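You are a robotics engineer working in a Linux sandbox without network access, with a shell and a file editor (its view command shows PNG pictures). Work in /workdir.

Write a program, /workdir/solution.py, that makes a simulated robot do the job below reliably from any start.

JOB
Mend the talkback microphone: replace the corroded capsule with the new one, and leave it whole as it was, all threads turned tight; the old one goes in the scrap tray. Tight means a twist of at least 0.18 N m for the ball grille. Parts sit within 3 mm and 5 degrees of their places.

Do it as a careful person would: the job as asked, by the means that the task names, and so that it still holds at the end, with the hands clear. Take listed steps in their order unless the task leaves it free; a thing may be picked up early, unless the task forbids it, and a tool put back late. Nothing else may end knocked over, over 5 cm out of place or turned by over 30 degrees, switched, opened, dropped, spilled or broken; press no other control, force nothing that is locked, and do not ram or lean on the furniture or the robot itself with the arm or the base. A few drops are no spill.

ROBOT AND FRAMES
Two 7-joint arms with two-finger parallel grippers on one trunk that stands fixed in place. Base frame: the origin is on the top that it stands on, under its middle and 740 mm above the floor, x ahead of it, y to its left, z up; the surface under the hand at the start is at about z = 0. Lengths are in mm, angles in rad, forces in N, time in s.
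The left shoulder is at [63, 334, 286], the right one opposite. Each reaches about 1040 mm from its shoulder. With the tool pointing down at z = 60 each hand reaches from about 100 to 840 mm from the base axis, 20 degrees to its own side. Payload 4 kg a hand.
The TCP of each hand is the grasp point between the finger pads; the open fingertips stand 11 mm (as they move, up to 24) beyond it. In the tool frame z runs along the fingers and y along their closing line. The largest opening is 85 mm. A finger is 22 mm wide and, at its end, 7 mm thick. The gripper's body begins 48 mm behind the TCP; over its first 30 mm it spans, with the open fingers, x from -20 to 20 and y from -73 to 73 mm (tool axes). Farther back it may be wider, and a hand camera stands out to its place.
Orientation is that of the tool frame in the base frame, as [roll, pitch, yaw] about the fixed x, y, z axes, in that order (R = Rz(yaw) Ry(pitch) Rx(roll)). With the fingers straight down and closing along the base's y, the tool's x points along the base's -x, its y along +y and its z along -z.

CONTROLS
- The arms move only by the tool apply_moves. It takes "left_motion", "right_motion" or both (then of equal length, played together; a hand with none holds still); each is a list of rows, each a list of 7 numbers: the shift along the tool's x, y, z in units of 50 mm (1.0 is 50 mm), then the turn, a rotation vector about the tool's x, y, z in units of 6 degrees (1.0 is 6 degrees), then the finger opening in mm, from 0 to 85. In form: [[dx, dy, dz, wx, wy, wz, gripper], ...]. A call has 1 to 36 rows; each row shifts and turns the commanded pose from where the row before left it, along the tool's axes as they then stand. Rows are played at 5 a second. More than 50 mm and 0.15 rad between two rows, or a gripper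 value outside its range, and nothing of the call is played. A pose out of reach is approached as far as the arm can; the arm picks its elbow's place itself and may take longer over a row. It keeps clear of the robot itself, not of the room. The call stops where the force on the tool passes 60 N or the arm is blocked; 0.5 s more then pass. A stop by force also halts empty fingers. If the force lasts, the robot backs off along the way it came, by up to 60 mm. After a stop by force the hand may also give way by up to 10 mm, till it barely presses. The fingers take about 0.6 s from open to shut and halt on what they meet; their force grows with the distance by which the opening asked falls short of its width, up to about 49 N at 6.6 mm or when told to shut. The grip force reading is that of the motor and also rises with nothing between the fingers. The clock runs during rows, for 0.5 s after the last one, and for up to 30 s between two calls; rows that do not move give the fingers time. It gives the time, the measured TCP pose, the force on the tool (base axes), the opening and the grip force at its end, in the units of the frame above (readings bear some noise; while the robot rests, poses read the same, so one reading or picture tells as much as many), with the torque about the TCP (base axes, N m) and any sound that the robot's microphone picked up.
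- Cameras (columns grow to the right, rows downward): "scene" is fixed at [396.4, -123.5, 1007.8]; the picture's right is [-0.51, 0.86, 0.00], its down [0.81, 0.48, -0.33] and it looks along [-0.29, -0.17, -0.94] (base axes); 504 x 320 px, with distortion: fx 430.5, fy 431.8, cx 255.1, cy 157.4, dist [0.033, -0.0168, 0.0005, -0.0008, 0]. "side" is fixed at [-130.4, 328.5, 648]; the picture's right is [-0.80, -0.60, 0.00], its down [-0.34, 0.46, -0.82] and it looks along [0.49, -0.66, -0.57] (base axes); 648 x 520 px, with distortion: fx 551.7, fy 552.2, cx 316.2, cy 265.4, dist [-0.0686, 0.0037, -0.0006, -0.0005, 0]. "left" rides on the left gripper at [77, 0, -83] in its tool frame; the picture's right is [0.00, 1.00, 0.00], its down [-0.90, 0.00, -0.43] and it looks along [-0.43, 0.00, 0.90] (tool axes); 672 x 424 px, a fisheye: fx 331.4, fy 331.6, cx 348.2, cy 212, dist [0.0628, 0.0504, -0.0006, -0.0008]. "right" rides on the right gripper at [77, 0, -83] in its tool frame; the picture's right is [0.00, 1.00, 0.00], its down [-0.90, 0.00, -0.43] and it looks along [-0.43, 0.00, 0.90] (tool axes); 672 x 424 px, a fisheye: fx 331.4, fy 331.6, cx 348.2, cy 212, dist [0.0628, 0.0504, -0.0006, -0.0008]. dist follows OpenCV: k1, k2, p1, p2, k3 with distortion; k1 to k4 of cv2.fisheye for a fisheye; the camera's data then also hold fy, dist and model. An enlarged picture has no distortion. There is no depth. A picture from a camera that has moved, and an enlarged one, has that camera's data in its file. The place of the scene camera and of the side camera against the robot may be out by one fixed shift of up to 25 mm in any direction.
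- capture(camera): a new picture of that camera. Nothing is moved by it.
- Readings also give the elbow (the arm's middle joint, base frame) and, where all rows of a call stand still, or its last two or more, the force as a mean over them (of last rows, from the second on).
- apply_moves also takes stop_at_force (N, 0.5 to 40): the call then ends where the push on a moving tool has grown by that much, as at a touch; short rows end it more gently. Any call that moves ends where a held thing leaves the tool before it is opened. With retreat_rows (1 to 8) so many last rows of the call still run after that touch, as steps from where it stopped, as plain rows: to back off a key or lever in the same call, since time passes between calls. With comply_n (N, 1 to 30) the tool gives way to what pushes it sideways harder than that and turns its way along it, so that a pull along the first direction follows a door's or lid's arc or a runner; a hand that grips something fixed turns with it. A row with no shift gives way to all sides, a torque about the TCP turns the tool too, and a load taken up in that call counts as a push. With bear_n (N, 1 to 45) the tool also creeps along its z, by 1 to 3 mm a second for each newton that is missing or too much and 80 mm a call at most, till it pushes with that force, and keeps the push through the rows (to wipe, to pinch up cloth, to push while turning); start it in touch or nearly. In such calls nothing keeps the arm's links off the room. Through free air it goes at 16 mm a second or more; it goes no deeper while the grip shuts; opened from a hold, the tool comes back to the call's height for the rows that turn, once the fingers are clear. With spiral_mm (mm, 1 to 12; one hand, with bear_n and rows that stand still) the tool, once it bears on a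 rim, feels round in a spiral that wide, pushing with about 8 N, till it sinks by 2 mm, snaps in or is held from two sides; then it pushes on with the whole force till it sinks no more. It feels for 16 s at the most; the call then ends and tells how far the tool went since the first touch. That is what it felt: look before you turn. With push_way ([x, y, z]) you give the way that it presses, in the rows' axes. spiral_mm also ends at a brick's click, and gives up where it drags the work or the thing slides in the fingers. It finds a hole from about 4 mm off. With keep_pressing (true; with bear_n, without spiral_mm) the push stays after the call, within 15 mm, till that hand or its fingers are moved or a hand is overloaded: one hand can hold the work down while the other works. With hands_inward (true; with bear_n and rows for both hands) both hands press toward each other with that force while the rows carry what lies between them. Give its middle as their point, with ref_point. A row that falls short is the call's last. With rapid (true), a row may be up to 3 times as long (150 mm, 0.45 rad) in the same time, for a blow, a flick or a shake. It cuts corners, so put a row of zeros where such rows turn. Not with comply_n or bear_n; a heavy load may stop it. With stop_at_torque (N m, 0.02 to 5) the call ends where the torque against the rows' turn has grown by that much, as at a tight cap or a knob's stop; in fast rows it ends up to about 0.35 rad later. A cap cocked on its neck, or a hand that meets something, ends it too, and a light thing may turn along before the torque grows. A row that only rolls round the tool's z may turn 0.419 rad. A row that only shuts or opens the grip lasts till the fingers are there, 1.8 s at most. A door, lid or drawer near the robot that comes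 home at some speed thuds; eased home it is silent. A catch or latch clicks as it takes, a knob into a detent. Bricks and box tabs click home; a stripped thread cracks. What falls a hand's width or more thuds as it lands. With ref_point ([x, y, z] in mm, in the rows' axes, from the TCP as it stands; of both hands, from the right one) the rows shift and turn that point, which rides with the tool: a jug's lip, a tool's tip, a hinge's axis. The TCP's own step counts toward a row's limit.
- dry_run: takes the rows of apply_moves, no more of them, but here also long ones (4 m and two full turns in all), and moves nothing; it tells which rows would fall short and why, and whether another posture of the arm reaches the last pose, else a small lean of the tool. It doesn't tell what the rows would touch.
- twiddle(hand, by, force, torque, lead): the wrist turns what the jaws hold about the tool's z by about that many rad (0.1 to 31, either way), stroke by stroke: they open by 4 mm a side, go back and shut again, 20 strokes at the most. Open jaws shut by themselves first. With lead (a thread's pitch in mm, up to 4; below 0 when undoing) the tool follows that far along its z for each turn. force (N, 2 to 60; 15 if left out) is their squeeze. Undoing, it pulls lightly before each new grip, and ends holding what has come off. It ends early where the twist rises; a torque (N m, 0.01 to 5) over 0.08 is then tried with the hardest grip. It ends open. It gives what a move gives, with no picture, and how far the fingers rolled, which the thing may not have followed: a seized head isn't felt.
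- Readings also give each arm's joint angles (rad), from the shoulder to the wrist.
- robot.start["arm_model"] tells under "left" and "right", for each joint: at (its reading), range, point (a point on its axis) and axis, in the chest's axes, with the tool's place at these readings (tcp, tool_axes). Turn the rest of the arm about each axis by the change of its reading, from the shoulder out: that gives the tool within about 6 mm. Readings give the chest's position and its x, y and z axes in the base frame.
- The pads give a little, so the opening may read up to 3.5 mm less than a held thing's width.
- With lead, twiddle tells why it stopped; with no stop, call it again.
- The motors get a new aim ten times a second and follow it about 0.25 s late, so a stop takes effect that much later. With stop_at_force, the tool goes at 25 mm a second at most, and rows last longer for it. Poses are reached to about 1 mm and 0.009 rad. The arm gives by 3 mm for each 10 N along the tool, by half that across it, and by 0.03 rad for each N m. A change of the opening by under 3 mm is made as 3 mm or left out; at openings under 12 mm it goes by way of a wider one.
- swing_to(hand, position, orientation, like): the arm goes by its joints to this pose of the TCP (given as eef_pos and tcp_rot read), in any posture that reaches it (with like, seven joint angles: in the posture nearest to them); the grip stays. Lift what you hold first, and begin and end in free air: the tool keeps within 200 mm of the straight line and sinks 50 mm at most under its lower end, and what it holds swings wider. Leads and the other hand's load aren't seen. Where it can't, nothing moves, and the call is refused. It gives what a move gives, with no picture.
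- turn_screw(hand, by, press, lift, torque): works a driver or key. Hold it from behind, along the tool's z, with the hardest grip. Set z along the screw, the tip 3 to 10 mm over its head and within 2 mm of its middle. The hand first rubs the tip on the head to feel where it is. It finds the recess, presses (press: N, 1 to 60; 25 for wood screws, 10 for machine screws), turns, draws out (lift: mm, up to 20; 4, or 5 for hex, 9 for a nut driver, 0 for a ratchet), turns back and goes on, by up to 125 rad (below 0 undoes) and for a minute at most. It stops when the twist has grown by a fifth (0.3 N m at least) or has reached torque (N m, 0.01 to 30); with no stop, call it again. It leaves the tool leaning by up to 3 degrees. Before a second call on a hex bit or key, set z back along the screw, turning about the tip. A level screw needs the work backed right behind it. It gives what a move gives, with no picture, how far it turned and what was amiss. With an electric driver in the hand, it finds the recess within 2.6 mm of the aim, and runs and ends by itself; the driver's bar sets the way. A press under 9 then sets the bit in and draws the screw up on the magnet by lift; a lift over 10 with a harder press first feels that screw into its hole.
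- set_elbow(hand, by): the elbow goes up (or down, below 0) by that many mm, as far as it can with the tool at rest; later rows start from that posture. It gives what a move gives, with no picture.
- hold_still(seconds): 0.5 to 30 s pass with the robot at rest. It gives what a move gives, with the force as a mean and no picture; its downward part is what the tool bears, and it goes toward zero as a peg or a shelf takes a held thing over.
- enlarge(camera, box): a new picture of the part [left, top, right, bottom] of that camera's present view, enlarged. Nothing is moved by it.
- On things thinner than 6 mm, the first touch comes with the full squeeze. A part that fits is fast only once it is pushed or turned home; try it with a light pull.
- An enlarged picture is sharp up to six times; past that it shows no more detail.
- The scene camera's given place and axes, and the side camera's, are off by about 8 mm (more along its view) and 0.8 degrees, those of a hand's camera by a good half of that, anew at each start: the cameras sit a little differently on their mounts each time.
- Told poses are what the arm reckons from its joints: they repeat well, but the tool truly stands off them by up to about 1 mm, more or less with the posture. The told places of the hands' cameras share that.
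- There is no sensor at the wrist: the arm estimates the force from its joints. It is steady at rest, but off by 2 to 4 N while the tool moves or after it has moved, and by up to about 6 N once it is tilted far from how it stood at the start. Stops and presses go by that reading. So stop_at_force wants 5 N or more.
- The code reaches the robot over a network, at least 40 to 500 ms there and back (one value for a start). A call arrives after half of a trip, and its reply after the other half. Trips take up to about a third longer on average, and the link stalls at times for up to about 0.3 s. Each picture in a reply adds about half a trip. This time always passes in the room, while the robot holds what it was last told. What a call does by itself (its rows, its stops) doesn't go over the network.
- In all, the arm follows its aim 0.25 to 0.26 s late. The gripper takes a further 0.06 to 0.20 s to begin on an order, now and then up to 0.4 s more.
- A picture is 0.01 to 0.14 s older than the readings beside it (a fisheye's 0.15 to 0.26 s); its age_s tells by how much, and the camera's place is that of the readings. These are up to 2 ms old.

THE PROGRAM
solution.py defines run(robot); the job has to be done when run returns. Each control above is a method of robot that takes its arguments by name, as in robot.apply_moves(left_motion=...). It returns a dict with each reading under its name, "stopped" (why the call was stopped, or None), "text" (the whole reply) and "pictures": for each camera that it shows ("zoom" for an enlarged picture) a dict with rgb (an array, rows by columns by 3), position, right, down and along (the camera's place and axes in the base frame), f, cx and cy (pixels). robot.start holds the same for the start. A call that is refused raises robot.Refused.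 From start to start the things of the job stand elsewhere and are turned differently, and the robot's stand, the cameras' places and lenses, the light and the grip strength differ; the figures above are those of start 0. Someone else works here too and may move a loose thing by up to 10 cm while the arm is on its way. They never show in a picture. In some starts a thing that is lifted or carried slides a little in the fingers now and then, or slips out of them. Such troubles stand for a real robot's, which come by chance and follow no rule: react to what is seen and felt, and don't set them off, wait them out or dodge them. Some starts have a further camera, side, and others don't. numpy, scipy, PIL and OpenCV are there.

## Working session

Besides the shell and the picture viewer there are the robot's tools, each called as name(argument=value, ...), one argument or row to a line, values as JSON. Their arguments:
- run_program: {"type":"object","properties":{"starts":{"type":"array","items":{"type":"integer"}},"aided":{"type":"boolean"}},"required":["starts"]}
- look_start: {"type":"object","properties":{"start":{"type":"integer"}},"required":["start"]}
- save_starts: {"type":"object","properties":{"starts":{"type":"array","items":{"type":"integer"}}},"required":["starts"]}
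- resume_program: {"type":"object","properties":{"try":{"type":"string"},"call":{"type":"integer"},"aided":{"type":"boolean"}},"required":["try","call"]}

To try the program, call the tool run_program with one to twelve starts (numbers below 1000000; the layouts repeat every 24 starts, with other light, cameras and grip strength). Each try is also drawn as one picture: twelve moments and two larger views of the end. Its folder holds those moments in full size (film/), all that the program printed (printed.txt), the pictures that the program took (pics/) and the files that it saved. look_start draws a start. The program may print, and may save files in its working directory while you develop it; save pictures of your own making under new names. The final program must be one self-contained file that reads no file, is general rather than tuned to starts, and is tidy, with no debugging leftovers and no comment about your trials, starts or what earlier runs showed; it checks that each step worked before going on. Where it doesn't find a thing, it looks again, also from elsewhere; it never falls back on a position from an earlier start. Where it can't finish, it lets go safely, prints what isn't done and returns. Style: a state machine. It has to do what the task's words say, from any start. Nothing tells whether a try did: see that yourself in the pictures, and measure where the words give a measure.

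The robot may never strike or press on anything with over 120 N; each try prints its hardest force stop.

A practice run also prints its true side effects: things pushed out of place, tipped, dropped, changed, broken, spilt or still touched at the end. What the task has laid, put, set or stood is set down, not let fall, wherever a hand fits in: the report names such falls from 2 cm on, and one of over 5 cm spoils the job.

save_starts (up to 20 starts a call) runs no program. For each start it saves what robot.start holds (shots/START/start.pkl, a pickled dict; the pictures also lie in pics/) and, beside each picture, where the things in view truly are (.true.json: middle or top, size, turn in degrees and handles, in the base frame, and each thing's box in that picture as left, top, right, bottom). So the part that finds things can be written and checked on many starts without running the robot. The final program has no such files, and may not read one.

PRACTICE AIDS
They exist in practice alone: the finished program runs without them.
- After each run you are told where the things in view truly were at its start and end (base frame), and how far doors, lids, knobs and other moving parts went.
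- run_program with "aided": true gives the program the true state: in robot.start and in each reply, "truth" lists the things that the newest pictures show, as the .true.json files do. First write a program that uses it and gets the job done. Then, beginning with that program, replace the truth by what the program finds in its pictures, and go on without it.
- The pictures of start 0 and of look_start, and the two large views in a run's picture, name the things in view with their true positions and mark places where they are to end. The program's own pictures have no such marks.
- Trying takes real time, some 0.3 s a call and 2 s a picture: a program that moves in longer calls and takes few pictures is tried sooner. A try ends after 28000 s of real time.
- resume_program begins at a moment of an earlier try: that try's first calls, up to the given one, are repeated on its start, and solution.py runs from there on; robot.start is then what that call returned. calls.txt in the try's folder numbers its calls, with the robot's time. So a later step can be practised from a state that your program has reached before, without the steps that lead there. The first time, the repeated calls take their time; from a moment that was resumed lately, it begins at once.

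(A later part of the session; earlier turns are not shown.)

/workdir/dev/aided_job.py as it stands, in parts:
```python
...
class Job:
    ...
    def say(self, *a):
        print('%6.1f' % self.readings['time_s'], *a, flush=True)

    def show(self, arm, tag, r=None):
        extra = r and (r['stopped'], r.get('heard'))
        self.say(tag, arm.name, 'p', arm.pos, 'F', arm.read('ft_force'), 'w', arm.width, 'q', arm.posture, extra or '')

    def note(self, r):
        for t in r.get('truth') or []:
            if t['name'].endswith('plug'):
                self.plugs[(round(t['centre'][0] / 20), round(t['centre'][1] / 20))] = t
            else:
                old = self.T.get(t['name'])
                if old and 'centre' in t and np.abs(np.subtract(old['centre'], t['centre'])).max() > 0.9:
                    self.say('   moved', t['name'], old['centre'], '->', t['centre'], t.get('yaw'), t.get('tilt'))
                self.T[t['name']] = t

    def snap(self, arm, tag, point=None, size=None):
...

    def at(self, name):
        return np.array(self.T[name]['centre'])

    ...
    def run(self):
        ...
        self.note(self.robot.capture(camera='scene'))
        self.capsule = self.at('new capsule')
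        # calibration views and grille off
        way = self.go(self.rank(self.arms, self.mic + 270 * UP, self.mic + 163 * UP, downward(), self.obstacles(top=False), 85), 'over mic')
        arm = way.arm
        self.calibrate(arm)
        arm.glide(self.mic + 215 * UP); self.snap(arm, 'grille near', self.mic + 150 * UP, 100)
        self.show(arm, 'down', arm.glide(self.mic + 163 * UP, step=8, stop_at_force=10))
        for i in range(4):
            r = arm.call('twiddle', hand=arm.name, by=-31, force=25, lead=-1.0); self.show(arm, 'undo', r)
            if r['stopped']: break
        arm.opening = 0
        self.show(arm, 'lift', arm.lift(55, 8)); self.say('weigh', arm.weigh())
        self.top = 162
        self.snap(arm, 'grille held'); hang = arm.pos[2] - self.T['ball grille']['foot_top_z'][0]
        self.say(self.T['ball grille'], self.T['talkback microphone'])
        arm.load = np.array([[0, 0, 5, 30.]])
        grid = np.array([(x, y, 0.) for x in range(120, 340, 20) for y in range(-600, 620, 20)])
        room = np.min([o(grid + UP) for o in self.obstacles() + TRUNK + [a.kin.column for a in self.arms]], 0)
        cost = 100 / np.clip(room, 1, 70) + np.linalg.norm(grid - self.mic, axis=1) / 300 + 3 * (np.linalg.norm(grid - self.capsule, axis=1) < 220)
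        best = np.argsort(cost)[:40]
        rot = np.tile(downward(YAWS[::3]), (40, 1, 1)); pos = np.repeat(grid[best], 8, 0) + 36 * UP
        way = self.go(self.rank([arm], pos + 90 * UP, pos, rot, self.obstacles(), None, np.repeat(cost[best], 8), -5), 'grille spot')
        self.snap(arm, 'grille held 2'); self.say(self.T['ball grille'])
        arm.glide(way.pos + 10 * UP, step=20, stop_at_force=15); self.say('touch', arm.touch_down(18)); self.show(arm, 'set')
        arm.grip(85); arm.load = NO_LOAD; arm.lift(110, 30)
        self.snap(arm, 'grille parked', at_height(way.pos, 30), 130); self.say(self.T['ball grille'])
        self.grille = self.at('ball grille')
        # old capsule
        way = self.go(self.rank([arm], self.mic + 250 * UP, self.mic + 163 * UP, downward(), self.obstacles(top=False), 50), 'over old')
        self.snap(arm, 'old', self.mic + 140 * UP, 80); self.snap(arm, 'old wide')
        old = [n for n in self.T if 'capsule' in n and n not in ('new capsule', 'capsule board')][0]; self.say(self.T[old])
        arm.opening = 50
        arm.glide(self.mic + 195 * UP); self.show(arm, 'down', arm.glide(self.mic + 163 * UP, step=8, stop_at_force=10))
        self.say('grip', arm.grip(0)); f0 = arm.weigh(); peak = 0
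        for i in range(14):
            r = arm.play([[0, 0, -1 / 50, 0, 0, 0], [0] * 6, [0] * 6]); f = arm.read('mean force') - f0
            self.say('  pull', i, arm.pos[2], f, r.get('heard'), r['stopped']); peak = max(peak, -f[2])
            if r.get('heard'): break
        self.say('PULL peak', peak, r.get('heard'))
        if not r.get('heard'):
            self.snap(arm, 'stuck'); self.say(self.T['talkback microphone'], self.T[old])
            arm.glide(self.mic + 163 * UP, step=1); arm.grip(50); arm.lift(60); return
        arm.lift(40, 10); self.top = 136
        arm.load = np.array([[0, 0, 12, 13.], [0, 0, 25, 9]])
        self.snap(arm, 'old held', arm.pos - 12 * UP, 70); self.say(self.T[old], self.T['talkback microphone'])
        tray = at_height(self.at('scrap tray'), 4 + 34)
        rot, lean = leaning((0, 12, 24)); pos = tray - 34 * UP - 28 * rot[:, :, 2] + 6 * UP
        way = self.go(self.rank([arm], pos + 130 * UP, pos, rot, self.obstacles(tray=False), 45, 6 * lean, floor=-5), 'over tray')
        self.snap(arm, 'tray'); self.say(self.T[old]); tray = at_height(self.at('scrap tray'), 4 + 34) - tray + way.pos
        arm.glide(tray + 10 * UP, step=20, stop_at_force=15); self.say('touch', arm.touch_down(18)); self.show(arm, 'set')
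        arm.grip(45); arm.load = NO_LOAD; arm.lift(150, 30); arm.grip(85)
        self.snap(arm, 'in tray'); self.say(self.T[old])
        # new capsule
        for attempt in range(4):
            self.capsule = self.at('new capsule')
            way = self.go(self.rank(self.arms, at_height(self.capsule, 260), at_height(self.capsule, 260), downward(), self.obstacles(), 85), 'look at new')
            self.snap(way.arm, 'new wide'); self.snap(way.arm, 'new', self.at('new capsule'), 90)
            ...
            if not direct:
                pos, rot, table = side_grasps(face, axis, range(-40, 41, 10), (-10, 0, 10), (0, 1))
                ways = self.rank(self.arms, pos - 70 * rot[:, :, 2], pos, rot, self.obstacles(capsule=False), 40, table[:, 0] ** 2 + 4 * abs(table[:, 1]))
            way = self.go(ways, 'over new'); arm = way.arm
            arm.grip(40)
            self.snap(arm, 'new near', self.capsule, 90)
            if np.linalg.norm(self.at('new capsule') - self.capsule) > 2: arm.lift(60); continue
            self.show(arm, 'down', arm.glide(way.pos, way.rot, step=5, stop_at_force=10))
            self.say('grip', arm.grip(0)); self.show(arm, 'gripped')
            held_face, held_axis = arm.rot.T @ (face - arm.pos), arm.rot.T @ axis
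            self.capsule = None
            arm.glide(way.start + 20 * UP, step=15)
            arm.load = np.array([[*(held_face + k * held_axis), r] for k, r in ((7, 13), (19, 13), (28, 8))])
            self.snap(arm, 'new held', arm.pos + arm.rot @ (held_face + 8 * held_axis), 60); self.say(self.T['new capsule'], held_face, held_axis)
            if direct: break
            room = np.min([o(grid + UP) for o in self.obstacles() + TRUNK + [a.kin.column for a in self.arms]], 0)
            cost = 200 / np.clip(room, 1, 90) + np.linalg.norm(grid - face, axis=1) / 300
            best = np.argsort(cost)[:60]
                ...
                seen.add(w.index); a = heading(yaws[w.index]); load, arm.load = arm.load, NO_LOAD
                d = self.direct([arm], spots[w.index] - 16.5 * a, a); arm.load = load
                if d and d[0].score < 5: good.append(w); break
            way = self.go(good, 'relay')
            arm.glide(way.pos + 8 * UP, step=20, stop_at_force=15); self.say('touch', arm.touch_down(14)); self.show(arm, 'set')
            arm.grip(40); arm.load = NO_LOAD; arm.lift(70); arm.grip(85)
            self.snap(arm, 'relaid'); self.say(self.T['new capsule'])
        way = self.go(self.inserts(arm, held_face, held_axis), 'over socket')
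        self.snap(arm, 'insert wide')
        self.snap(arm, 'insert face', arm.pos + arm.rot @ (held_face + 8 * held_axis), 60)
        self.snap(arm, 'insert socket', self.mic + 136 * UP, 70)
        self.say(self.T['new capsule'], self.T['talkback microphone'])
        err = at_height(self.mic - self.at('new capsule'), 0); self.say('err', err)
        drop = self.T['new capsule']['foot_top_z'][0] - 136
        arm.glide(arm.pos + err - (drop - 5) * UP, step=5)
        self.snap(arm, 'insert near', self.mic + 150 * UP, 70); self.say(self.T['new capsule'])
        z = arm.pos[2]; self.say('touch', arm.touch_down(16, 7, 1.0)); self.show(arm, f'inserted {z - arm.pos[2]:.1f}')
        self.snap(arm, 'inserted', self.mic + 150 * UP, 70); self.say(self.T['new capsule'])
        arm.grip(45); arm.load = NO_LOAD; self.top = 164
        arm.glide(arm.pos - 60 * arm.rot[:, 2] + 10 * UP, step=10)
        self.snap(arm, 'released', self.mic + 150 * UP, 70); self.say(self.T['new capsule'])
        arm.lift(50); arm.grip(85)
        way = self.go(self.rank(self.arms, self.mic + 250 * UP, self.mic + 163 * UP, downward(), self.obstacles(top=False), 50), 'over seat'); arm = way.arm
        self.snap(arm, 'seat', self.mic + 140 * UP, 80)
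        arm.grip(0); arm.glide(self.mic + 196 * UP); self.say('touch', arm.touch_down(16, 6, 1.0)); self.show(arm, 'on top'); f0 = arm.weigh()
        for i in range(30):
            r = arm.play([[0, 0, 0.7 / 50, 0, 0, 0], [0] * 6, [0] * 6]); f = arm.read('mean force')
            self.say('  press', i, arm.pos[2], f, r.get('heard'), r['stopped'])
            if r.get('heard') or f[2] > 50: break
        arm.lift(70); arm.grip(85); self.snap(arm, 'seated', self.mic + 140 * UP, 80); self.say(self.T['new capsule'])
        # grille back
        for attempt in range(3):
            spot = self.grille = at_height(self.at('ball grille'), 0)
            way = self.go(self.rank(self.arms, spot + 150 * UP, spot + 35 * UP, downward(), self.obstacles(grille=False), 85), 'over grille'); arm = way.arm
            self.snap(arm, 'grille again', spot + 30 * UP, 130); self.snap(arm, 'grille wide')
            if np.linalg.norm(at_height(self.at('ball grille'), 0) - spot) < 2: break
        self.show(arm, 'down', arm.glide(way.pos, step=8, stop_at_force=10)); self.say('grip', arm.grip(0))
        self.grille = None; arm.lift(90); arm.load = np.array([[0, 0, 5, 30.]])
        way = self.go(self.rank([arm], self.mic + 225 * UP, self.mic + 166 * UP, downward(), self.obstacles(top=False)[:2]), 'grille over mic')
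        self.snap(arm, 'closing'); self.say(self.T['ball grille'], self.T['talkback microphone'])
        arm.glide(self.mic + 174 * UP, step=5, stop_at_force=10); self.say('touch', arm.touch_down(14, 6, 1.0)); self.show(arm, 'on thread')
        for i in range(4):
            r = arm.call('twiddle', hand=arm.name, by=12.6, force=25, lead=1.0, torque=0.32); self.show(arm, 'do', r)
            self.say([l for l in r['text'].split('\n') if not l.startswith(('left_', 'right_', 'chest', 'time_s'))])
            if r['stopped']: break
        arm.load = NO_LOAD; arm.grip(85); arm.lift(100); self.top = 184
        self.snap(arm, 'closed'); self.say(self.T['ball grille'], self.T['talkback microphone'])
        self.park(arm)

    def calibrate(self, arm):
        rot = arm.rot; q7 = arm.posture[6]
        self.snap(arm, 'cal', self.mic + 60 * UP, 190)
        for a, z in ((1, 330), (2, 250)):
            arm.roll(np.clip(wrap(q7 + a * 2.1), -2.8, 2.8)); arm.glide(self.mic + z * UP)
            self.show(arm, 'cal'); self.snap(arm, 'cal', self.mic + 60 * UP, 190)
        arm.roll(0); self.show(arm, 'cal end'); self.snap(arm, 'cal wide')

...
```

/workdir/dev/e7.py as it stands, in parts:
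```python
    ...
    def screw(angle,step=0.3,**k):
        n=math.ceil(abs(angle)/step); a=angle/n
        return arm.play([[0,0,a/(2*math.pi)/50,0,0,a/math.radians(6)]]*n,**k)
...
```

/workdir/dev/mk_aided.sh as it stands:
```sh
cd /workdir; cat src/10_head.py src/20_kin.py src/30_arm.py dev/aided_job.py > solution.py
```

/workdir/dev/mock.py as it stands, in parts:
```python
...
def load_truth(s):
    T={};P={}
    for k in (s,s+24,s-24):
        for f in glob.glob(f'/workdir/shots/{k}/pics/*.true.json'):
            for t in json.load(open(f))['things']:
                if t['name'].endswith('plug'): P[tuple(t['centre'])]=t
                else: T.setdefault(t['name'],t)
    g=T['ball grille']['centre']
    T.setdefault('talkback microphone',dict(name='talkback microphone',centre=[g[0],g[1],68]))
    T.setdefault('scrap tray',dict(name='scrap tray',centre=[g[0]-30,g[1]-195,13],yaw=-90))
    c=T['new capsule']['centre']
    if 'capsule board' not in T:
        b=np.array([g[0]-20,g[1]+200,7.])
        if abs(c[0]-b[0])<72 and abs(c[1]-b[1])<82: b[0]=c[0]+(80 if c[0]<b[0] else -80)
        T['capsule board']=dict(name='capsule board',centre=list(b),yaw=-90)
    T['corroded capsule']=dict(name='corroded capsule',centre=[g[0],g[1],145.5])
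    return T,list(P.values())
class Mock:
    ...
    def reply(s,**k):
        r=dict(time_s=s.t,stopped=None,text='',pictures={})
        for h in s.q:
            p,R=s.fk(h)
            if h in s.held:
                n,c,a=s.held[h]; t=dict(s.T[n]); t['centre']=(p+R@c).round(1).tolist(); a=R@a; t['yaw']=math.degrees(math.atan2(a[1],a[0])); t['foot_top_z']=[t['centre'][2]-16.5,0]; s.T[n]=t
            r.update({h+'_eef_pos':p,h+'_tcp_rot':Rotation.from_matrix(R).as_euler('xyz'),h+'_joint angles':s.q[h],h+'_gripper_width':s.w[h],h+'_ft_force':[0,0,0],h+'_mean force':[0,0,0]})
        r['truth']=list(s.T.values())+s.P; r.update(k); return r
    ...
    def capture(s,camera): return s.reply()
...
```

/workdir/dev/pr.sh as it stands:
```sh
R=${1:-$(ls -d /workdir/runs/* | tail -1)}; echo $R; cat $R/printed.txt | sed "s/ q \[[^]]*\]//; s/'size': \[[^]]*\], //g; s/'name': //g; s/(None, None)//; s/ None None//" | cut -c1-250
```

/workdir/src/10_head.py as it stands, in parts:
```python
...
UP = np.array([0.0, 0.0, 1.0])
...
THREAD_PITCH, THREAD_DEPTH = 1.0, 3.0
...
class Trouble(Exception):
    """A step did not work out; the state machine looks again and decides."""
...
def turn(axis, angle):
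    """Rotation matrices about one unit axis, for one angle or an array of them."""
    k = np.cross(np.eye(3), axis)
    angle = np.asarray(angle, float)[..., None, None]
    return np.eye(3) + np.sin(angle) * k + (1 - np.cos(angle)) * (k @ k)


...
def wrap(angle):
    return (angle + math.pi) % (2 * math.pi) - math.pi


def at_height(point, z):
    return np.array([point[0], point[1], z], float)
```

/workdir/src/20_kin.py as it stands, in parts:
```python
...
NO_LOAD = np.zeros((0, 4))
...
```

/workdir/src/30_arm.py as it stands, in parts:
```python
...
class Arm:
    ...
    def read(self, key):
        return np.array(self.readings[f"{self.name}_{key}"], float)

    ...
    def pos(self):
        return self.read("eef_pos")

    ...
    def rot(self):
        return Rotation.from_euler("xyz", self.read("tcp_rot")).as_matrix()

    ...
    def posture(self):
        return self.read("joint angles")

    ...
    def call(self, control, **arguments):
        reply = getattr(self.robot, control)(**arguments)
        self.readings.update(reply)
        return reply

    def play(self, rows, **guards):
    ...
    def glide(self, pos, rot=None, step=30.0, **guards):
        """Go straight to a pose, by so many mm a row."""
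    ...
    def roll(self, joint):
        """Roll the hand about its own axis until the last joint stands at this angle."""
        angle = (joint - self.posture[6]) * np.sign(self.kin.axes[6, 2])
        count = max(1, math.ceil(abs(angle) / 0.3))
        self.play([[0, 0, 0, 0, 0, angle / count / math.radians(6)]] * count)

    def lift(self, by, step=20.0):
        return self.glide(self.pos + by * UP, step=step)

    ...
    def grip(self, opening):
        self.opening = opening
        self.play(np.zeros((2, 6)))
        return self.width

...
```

```bash
cd /workdir && sh dev/pr.sh | sed 's/\.0\([],)]\)/\1/g'
```

```text
/workdir/runs/016_start5
True ['stopped', 'text', 'time_s', 'left_eef_pos', 'left_tcp_rot', 'left_ft_force', 'left_torque', 'left_gripper_width', 'left_finger_force', 'left_joint angles', 'left_elbow', 'right_eef_pos', 'right_tcp_rot', 'right_ft_force', 'right_torque', 'righ
start t 47.9 p [254.3 250.3 163.3] q7 -0.03 F [1.2 1.8 0.7] Tz -0.17 w 85.2 G ([255, 250, 156], -90, 0) M ([255, 250, 68], -90, 0) None 
back t 50.8 p [254.2 250.3 162.8] q7 -2.02 F [ 1.3 -1.  -2.1] Tz -0.12 w 85.2 G ([255, 250, 156], -90, 0) M ([255, 250, 68], -90, 0) None 
grip t 52.7 p [255.1 250.5 163.6] q7 -2.02 F [4.3 1.9 0.8] Tz -0.36 w 51.6 G ([255, 250, 156], -90, 0) M ([255, 250, 68], -90, 0) None 
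turned t 59.0 p [255.4 250.7 164.6] q7 2.28 F [ 1.2  0.7 -0.2] Tz -0.35 w 51.6 G ([255, 250, 157], -148, 0) M ([255, 250, 68], -90, 0) None 
pull t 60.6 p [255.3 250.7 164.7] q7 2.28 F [ 2.1  2.4 -7.3] Tz -0.37 w 51.6 G ([255, 250, 157], -148, 0) M ([255, 250, 68], -90, 0) None 
open t 63.6 p [254.4 250.2 163.5] q7 2.28 F [-0.2 -1.5  1.1] Tz -0.27 w 64.0 G ([255, 250, 157], -148, 0) M ([255, 250, 68], -90, 0) None 
back t 68.4 p [253.9 250.8 162.9] q7 -1.59 F [-1.1  1.8  1.7] Tz -0.29 w 64.0 G ([255, 250, 157], -148, 0) M ([255, 250, 68], -90, 0) None 
grip t 69.8 p [255.  250.7 164. ] q7 -1.59 F [2.3 3.4 2.2] Tz -0.29 w 51.1 G ([255, 250, 157], -149, 0) M ([255, 250, 68], -90, 0) None 
turned t 76.1 p [255.  250.7 164.7] q7 2.61 F [4.  3.1 1.3] Tz -0.23 w 50.8 G ([255, 250, 158], 150, 0) M ([255, 250, 68], -90, 0) None 
pull t 77.8 p [255.  250.8 164.7] q7 2.61 F [ 4.2  4.3 -5.9] Tz -0.23 w 50.8 G ([255, 250, 158], 150, 0) M ([255, 250, 68], -90, 0) None 
open t 80.8 p [254.4 250.2 163.6] q7 2.60 F [2.3 0.8 1.4] Tz -0.2 w 64.3 G ([255, 250, 158], 150, 0) M ([255, 250, 68], -90, 0) None 
back t 85.8 p [253.9 250.9 163.7] q7 -1.54 F [ 1.1  0.2 -1.5] Tz -0.11 w 64.3 G ([255, 250, 158], 150, 0) M ([255, 250, 68], -90, 0) None 
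grip t 87.7 p [254.8 250.6 163.6] q7 -1.54 F [ 2.2  2.2 -0.7] Tz -0.21 w 50.4 G ([255, 250, 158], 150, 0) M ([255, 250, 68], -90, 0) None 
turned t 93.8 p [255.1 250.9 164.3] q7 2.66 F [1.7 2.2 1.8] Tz -0.18 w 50.4 G ([255, 250, 159], 91, 0) M ([255, 250, 68], -90, 0) None 
pull t 95.4 p [255.1 250.9 164.3] q7 2.66 F [ 2.   4.6 -5.8] Tz -0.14 w 50.4 G ([255, 250, 159], 91, 0) M ([255, 250, 68], -90, 0) None 
open t 98.2 p [254.3 250.3 163.2] q7 2.67 F [3.5 0.8 0.1] Tz -0.18 w 64.3 G ([255, 250, 159], 91, 0) M ([255, 250, 68], -90, 0) None 
back t 103.3 p [254.1 250.9 163.9] q7 -1.60 F [ 0.1 -0.2 -0.1] Tz -0.14 w 64.3 G ([255, 250, 159], 91, 0) M ([255, 250, 68], -90, 0) None 
grip t 105.2 p [255.2 250.4 163.5] q7 -1.59 F [2.5 1.5 0.6] Tz -0.21 w 50.8 G ([255, 250, 159], 91, 0) M ([255, 250, 68], -90, 0) None 
turned t 111.5 p [254.8 250.5 164. ] q7 2.67 F [2.1 0.7 1.9] Tz -0.17 w 50.8 G ([255, 250, 159], 31, 0) M ([255, 250, 68], -90, 0) None 
pull t 113.1 p [254.5 250.2 167.6] q7 2.67 F [0.8 0.2 0.3] Tz -0.27 w 50.8 G ([254, 250, 163], 31, 0) M ([255, 250, 68], -90, 0) None 
lifted t 114.5 p [254.  250.4 193.2] q7 2.69 F [ 1.   1.2 -0.4] Tz -0.2 w 50.8 G ([254, 250, 188], 31, 0) M ([255, 250, 68], -90, 0) None 
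[ 1.07  1.22 -0.33]
rolled t 116.5 p [254.7 250.3 193.4] q7 2.60 F [ 0.7  2.  -2. ] Tz -0.28 w 50.8 G ([255, 250, 188], 26, 0) M ([255, 250, 68], -90, 0) None 
touch t 121.3 p [255.2 250.5 164.2] q7 2.58 F [2.2 0.9 1.2] Tz -0.21 w 50.8 G ([255, 250, 159], 26, 0) M ([255, 250, 68], -90, 0) stopped in row 15 (right hand): the force on the tool changed by as much as was asked; the commanded pos
turned t 128.3 p [255.2 250.5 163.5] q7 -2.21 F [ 4.5  3.  -1.9] Tz -0.19 w 50.8 G ([255, 250, 158], 88, 0) M ([255, 250, 68], -90, 0) None 
open t 129.7 p [254.2 249.9 164.3] q7 -2.21 F [3.7 0.4 1. ] Tz -0.24 w 64.3 G ([255, 250, 158], 87, 0) M ([255, 250, 68], -90, 0) None 
back t 134.8 p [254.9 249.7 164.5] q7 2.21 F [1.1 0.  0.8] Tz -0.23 w 64.3 G ([255, 250, 158], 87, 0) M ([255, 250, 68], -90, 0) None 
grip t 136.2 p [254.7 250.  164.7] q7 2.21 F [ 0.6 -0.7  0.9] Tz -0.29 w 51.6 G ([255, 250, 158], 88, 0) M ([255, 250, 68], -90, 0) None 
turned t 140.9 p [255.3 251.1 164.2] q7 -0.24 F [-0.3  1.5 -0.6] Tz -0.25 w 50.8 G ([255, 250, 158], -60, 0) M ([255, 250, 68], -90, 0) stopped in row 14 (right hand): the torque grew by the amount asked; the commanded pose is now the
small t 142.1 p [255.3 251.1 164.2] q7 -0.29 F [-1.1  1.4  0.7] Tz -0.27 w 50.8 G ([255, 250, 158], -63, 0) M ([255, 250, 68], -90, 0) None 
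small t 143.3 p [255.4 251.1 164.2] q7 -0.33 F [-0.1  1.6  2.6] Tz -0.25 w 50.8 G ([255, 250, 158], -65, 0) M ([255, 250, 68], -90, 0) None 
small t 144.5 p [255.4 251.  164.2] q7 -0.38 F [-0.1  0.   0.7] Tz -0.3 w 50.8 G ([255, 250, 158], -69, 0) M ([255, 250, 68], -90, 0) None 
small t 145.7 p [255.4 251.  164.2] q7 -0.43 F [-0.8  1.1  2. ] Tz -0.17 w 50.8 G ([255, 250, 158], -72, 0) M ([255, 250, 68], -90, 0) None 
small t 146.9 p [255.5 251.  164.2] q7 -0.48 F [-0.5  1.9  0.7] Tz -0.09 w 50.8 G ([255, 250, 158], -75, 0) M ([255, 250, 68], -90, 0) None 
small t 148.2 p [255.5 251.  164.2] q7 -0.52 F [-1.5 -0.1  0.8] Tz -0.07 w 50.8 G ([255, 250, 158], -77, 0) M ([255, 250, 68], -90, 0) None 
small t 149.3 p [255.5 251.  164.2] q7 -0.57 F [0.7 0.5 0.7] Tz -0.23 w 50.8 G ([255, 250, 158], -80, 0) M ([255, 250, 68], -90, 0) None 
small t 150.5 p [255.5 251.  164.2] q7 -0.62 F [ 2.1 -1.2  0. ] Tz -0.17 w 50.8 G ([255, 250, 158], -83, 0) M ([255, 250, 68], -90, 0) None 
small t 151.7 p [255.6 251.  164.1] q7 -0.67 F [ 1.9 -0.2  0.2] Tz -0.31 w 50.8 G ([255, 250, 158], -86, 0) M ([255, 250, 68], -90, 0) None 
small t 152.9 p [255.6 250.9 164.1] q7 -0.71 F [ 1.2 -2.5  1. ] Tz -0.14 w 50.8 G ([255, 250, 158], -89, 0) M ([255, 250, 68], -90, 0) None 
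small t 154.1 p [255.6 250.9 164.1] q7 -0.76 F [0.1 0.5 1.1] Tz -0.21 w 50.8 G ([255, 250, 158], -92, 0) M ([255, 250, 68], -90, 0) None 
small t 155.3 p [255.6 250.9 164.1] q7 -0.81 F [0.9 0.3 0.4] Tz -0.26 w 50.8 G ([255, 250, 158], -95, 0) M ([255, 250, 68], -90, 0) None 
small t 156.6 p [255.6 250.9 164.1] q7 -0.85 F [ 0.7  0.4 -0.3] Tz -0.33 w 50.8 G ([255, 250, 158], -98, 0) M ([255, 250, 68], -90, 0) None 
small t 157.7 p [255.7 250.9 164.1] q7 -0.90 F [ 0.1 -0.6  0.9] Tz -0.3 w 50.8 G ([255, 250, 158], -101, 0) M ([255, 250, 68], -90, 0) None 
open t 158.9 p [255.7 250.8 164.1] q7 -0.90 F [ 0.2 -0.5  0.8] Tz -0.3 w 64.3 G ([255, 250, 158], -101, 0) M ([255, 250, 68], -90, 0) None 
```

```bash
cd /workdir && python3 - <<'EOF'
s=open('src/30_arm.py').read()
s=s.replace('''        angle = (joint - self.posture[6]) * np.sign(self.kin.axes[6, 2])
''','''        angle = joint - self.posture[6] * np.sign(self.kin.axes[6, 2])
''').replace('''"""Roll the hand about its own axis until the last joint stands at this angle."""''','''"""Roll the hand about its own axis, to about this angle from the middle of its range."""''')
s=s.replace('''    def lift(self''','''    def screw(self, angle, step=0.3):
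        """Turn about the tool's axis, following the thread; give the twist against the turn."""
        count = math.ceil(abs(angle) / step)
        row = np.array([0, 0, THREAD_PITCH / math.tau / 50, 0, 0, 1 / math.radians(6)])
        self.play([row * angle / count] * count)
        return self.read("torque")[2] * np.sign(angle)

    def lift(self''')
open('src/30_arm.py','w').write(s)

s=open('dev/aided_job.py').read()
s=s.replace("arm.roll(np.clip(wrap(q7 + a * 2.1), -2.8, 2.8));","arm.roll((0, -2.2, 0.0)[a] if False else (2.2, 0.0, 0.0)[a - 1]);")
s=s.replace('''        rot = arm.rot; q7 = arm.posture[6]
''','''        arm.roll(-2.2)
''')
s=s.replace("arm.roll(0); self.show(arm, 'cal end')","self.show(arm, 'cal end')")
a=s.index("        for i in range(4):\n            r = arm.call('twiddle', hand=arm.name, by=-31"); b=s.index("        self.show(arm, 'lift', arm.lift(55, 8))")
s=s[:a]+'''        self.snap(arm, 'grille between', self.mic + 158 * UP, 90)
        for i in range(7):
            arm.roll(2.6); arm.grip(0)
            if i == 0:
                t0 = arm.read('torque')[2]; arm.play([[0, 0, 1 / 50, 0, 0, 0]] * 4); f = arm.read('ft_force')
                self.say('break', f, np.array([arm.screw(-0.1) + t0 for k in range(8)]), self.now('ball grille'), self.now('talkback microphone')); arm.play([[0, 0, -1 / 50, 0, 0, 0]] * 4)
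            arm.screw(-4.4 if i == 0 else -5.2)
            z = arm.pos[2]; arm.play([[0, 0, -1 / 50, 0, 0, 0]] * 5); self.say('undo', arm.pos, arm.width, arm.read('ft_force'), self.now('ball grille'), self.now('talkback microphone'))
            if arm.pos[2] - z > 2.5: break
            arm.play([[0, 0, 1 / 50, 0, 0, 0]] * 5); arm.grip(66)
'''+s[b:]
a=s.index("        for i in range(4):\n            r = arm.call('twiddle', hand=arm.name, by=12.6"); b=s.index("        arm.load = NO_LOAD; arm.grip(85); arm.lift(100); self.top = 184")
s=s[:a]+'''        turned = 0; seen = []; tight = False
        for i in range(7):
            if i: arm.grip(66); arm.roll(-2.6); arm.grip(0)
            arm.play([[0, 0, 1 / 50, 0, 0, 0]] * (3 if i else 1))
            left = 2.6 - arm.posture[6] * np.sign(arm.kin.axes[6, 2]); line = []
            while left > 0.1 and not tight:
                step = min(left, 1.0 if turned < 15 else 0.26); t = arm.screw(step); left -= step; turned += step; line.append(t)
                if len(seen) > 3 and t - np.median(seen) > 0.22:
                    probe = np.array([arm.screw(0.05) for k in range(4)]) - np.median(seen); left -= 0.2; turned += 0.2
                    self.say('probe', turned, t - np.median(seen), probe, self.now('ball grille'), self.now('talkback microphone')); tight = probe.mean() > 0.33
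                else: seen.append(t)
            self.say('do', turned, np.array(line), arm.read('ft_force'), self.now('ball grille'), self.now('talkback microphone'), self.readings.pop('heard', ''))
            arm.play([[0, 0, -1 / 50, 0, 0, 0]] * 3)
            if tight: break
'''+s[b:]
s=s.replace('''    def at(self, name):''','''    def now(self, name):
        for t in self.readings.get('truth') or []:
            if t['name'] == name: return t['centre'], t['yaw'], t['tilt']

    def check(self, arm, name, tag):
        self.snap(arm, tag)
        t = self.T[name]; self.say('IN HAND', name, tag, arm.rot.T @ (np.array(t['centre']) - arm.pos), t['yaw'], t['tilt'], 'w', arm.width, self.readings.pop('heard', ''))
        if arm.width < 15:
            arm.call('hold_still', seconds=3); arm.grip(85); arm.lift(330 - arm.pos[2]); self.snap(arm, 'lost wide'); self.note(self.robot.capture(camera='scene'))
            self.snap(arm, 'lost', self.at(name), 130); self.say('LOST', self.T[name]); raise Trouble('lost')

    def at(self, name):''')
s=s.replace("self.snap(arm, 'grille held'); hang = arm.pos[2] - self.T['ball grille']['foot_top_z'][0]","self.check(arm, 'ball grille', 'grille held')")
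s=s.replace("self.snap(arm, 'grille held 2'); self.say(self.T['ball grille'])","self.check(arm, 'ball grille', 'grille held 2')")
s=s.replace("self.snap(arm, 'tray'); self.say(self.T[old]);","self.check(arm, old, 'tray');")
s=s.replace("        self.snap(arm, 'insert wide')\n","        self.check(arm, 'new capsule', 'insert wide')\n")
s=s.replace('''            self.say('grip', arm.grip(0)); self.show(arm, 'gripped')
''','''            self.snap(arm, 'new between', self.capsule, 70)
            self.note(self.robot.capture(camera=arm.name))
            if np.linalg.norm(self.at('new capsule') - self.capsule) > 2: arm.glide(way.start + 40 * UP); self.snap(arm, 'moved'); continue
            self.say('grip', arm.grip(0)); self.show(arm, 'gripped')
''')
s=s.replace('''            if np.linalg.norm(at_height(self.at('ball grille'), 0) - spot) < 2: break
        self.show(arm, 'down', arm.glide(way.pos, step=8, stop_at_force=10)); self.say('grip', arm.grip(0))
''','''            if np.linalg.norm(at_height(self.at('ball grille'), 0) - spot) > 2: continue
            for z in (60, 30):
                arm.glide(way.pos + z * UP); self.say('sink', z, self.now('ball grille'))
            self.show(arm, 'down', arm.glide(way.pos, step=8, stop_at_force=10)); self.snap(arm, 'grille low')
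            if np.linalg.norm(at_height(self.at('ball grille'), 0) - spot) < 2 and self.now('ball grille'): break
            arm.lift(200); self.snap(arm, 'moved')
        arm.roll(-2.4); self.say('grip', arm.grip(0))
''')
s=s.replace("self.grille = None; arm.lift(90); arm.load = np.array([[0, 0, 5, 30.]])","self.grille = None; arm.lift(90); arm.load = np.array([[0, 0, 5, 30.]]); self.check(arm, 'ball grille', 'grille held 3')")
s=s.replace("self.snap(arm, 'closing'); self.say(","self.check(arm, 'ball grille', 'closing'); self.snap(arm, 'closing zoom', arm.pos - 20 * UP, 90); self.say(")
s=s.replace("        arm.roll(-2.4); self.say('grip', arm.grip(0))\n","        self.say('grip', arm.grip(0))\n")
s=s.replace("        arm.glide(self.mic + 174 * UP, step=5","        arm.roll(-2.6); arm.glide(self.mic + 174 * UP, step=5")
s=s.replace("        arm.lift(40, 10); self.top = 136\n","        arm.lift(40, 10); self.top = 136; arm.lift(50); self.snap(arm, 'socket', self.mic + 136 * UP, 70)\n")
s=s.replace("self.say('  pull', i, arm.pos[2], f, r.get('heard'), r['stopped']); ","")
s=s.replace("            self.say('  press', i, arm.pos[2], f, r.get('heard'), r['stopped'])\n","")
s=s.replace("        arm.lift(70); arm.grip(85); self.snap(arm, 'seated'","        self.say('PRESS', f, arm.pos[2], r.get('heard')); arm.lift(70); arm.grip(85); self.snap(arm, 'seated'")
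s=s.replace("[[0, 0, 0.7 / 50, 0, 0, 0], [0] * 6, [0] * 6]","[[0, 0, 1 / 50, 0, 0, 0], [0] * 6, [0] * 6]")
s=s.replace("                    self.say('   moved', t['name']","                    if t['name'] not in ('',): self.say('   moved', t['name']")
open('dev/aided_job.py','w').write(s)
s=open('dev/mock.py').read()
s=s.replace("h+'_mean force':[0,0,0]}","h+'_mean force':[0,0,0],h+'_torque':[0,0,0]}").replace("t['foot_top_z']=","t['tilt']=0; t['foot_top_z']=").replace("centre=[g[0],g[1],68])","centre=[g[0],g[1],68],yaw=0,tilt=0)")
open('dev/mock.py','w').write(s)
EOF
grep -n "def calibrate" -A8 dev/aided_job.py; sh dev/mk_aided.sh; python3 -W ignore dev/mock.py 5 | grep -E "=====|END|TROUBLE|MOCK|fail|False p|Error" | cut -c1-150
```

```text
322:    def calibrate(self, arm):
323-        arm.roll(-2.2)
324-        self.snap(arm, 'cal', self.mic + 60 * UP, 190)
325-        for a, z in ((1, 330), (2, 250)):
326-            arm.roll((0, -2.2, 0.0)[a] if False else (2.2, 0.0, 0.0)[a - 1]); arm.glide(self.mic + z * UP)
327-            self.show(arm, 'cal'); self.snap(arm, 'cal', self.mic + 60 * UP, 190)
328-        self.show(arm, 'cal end'); self.snap(arm, 'cal wide')
329-
330-    def inserts(self, arm, face, axis):
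===== 5
END 5 sim 401 cpu 6.6 swings 35
```

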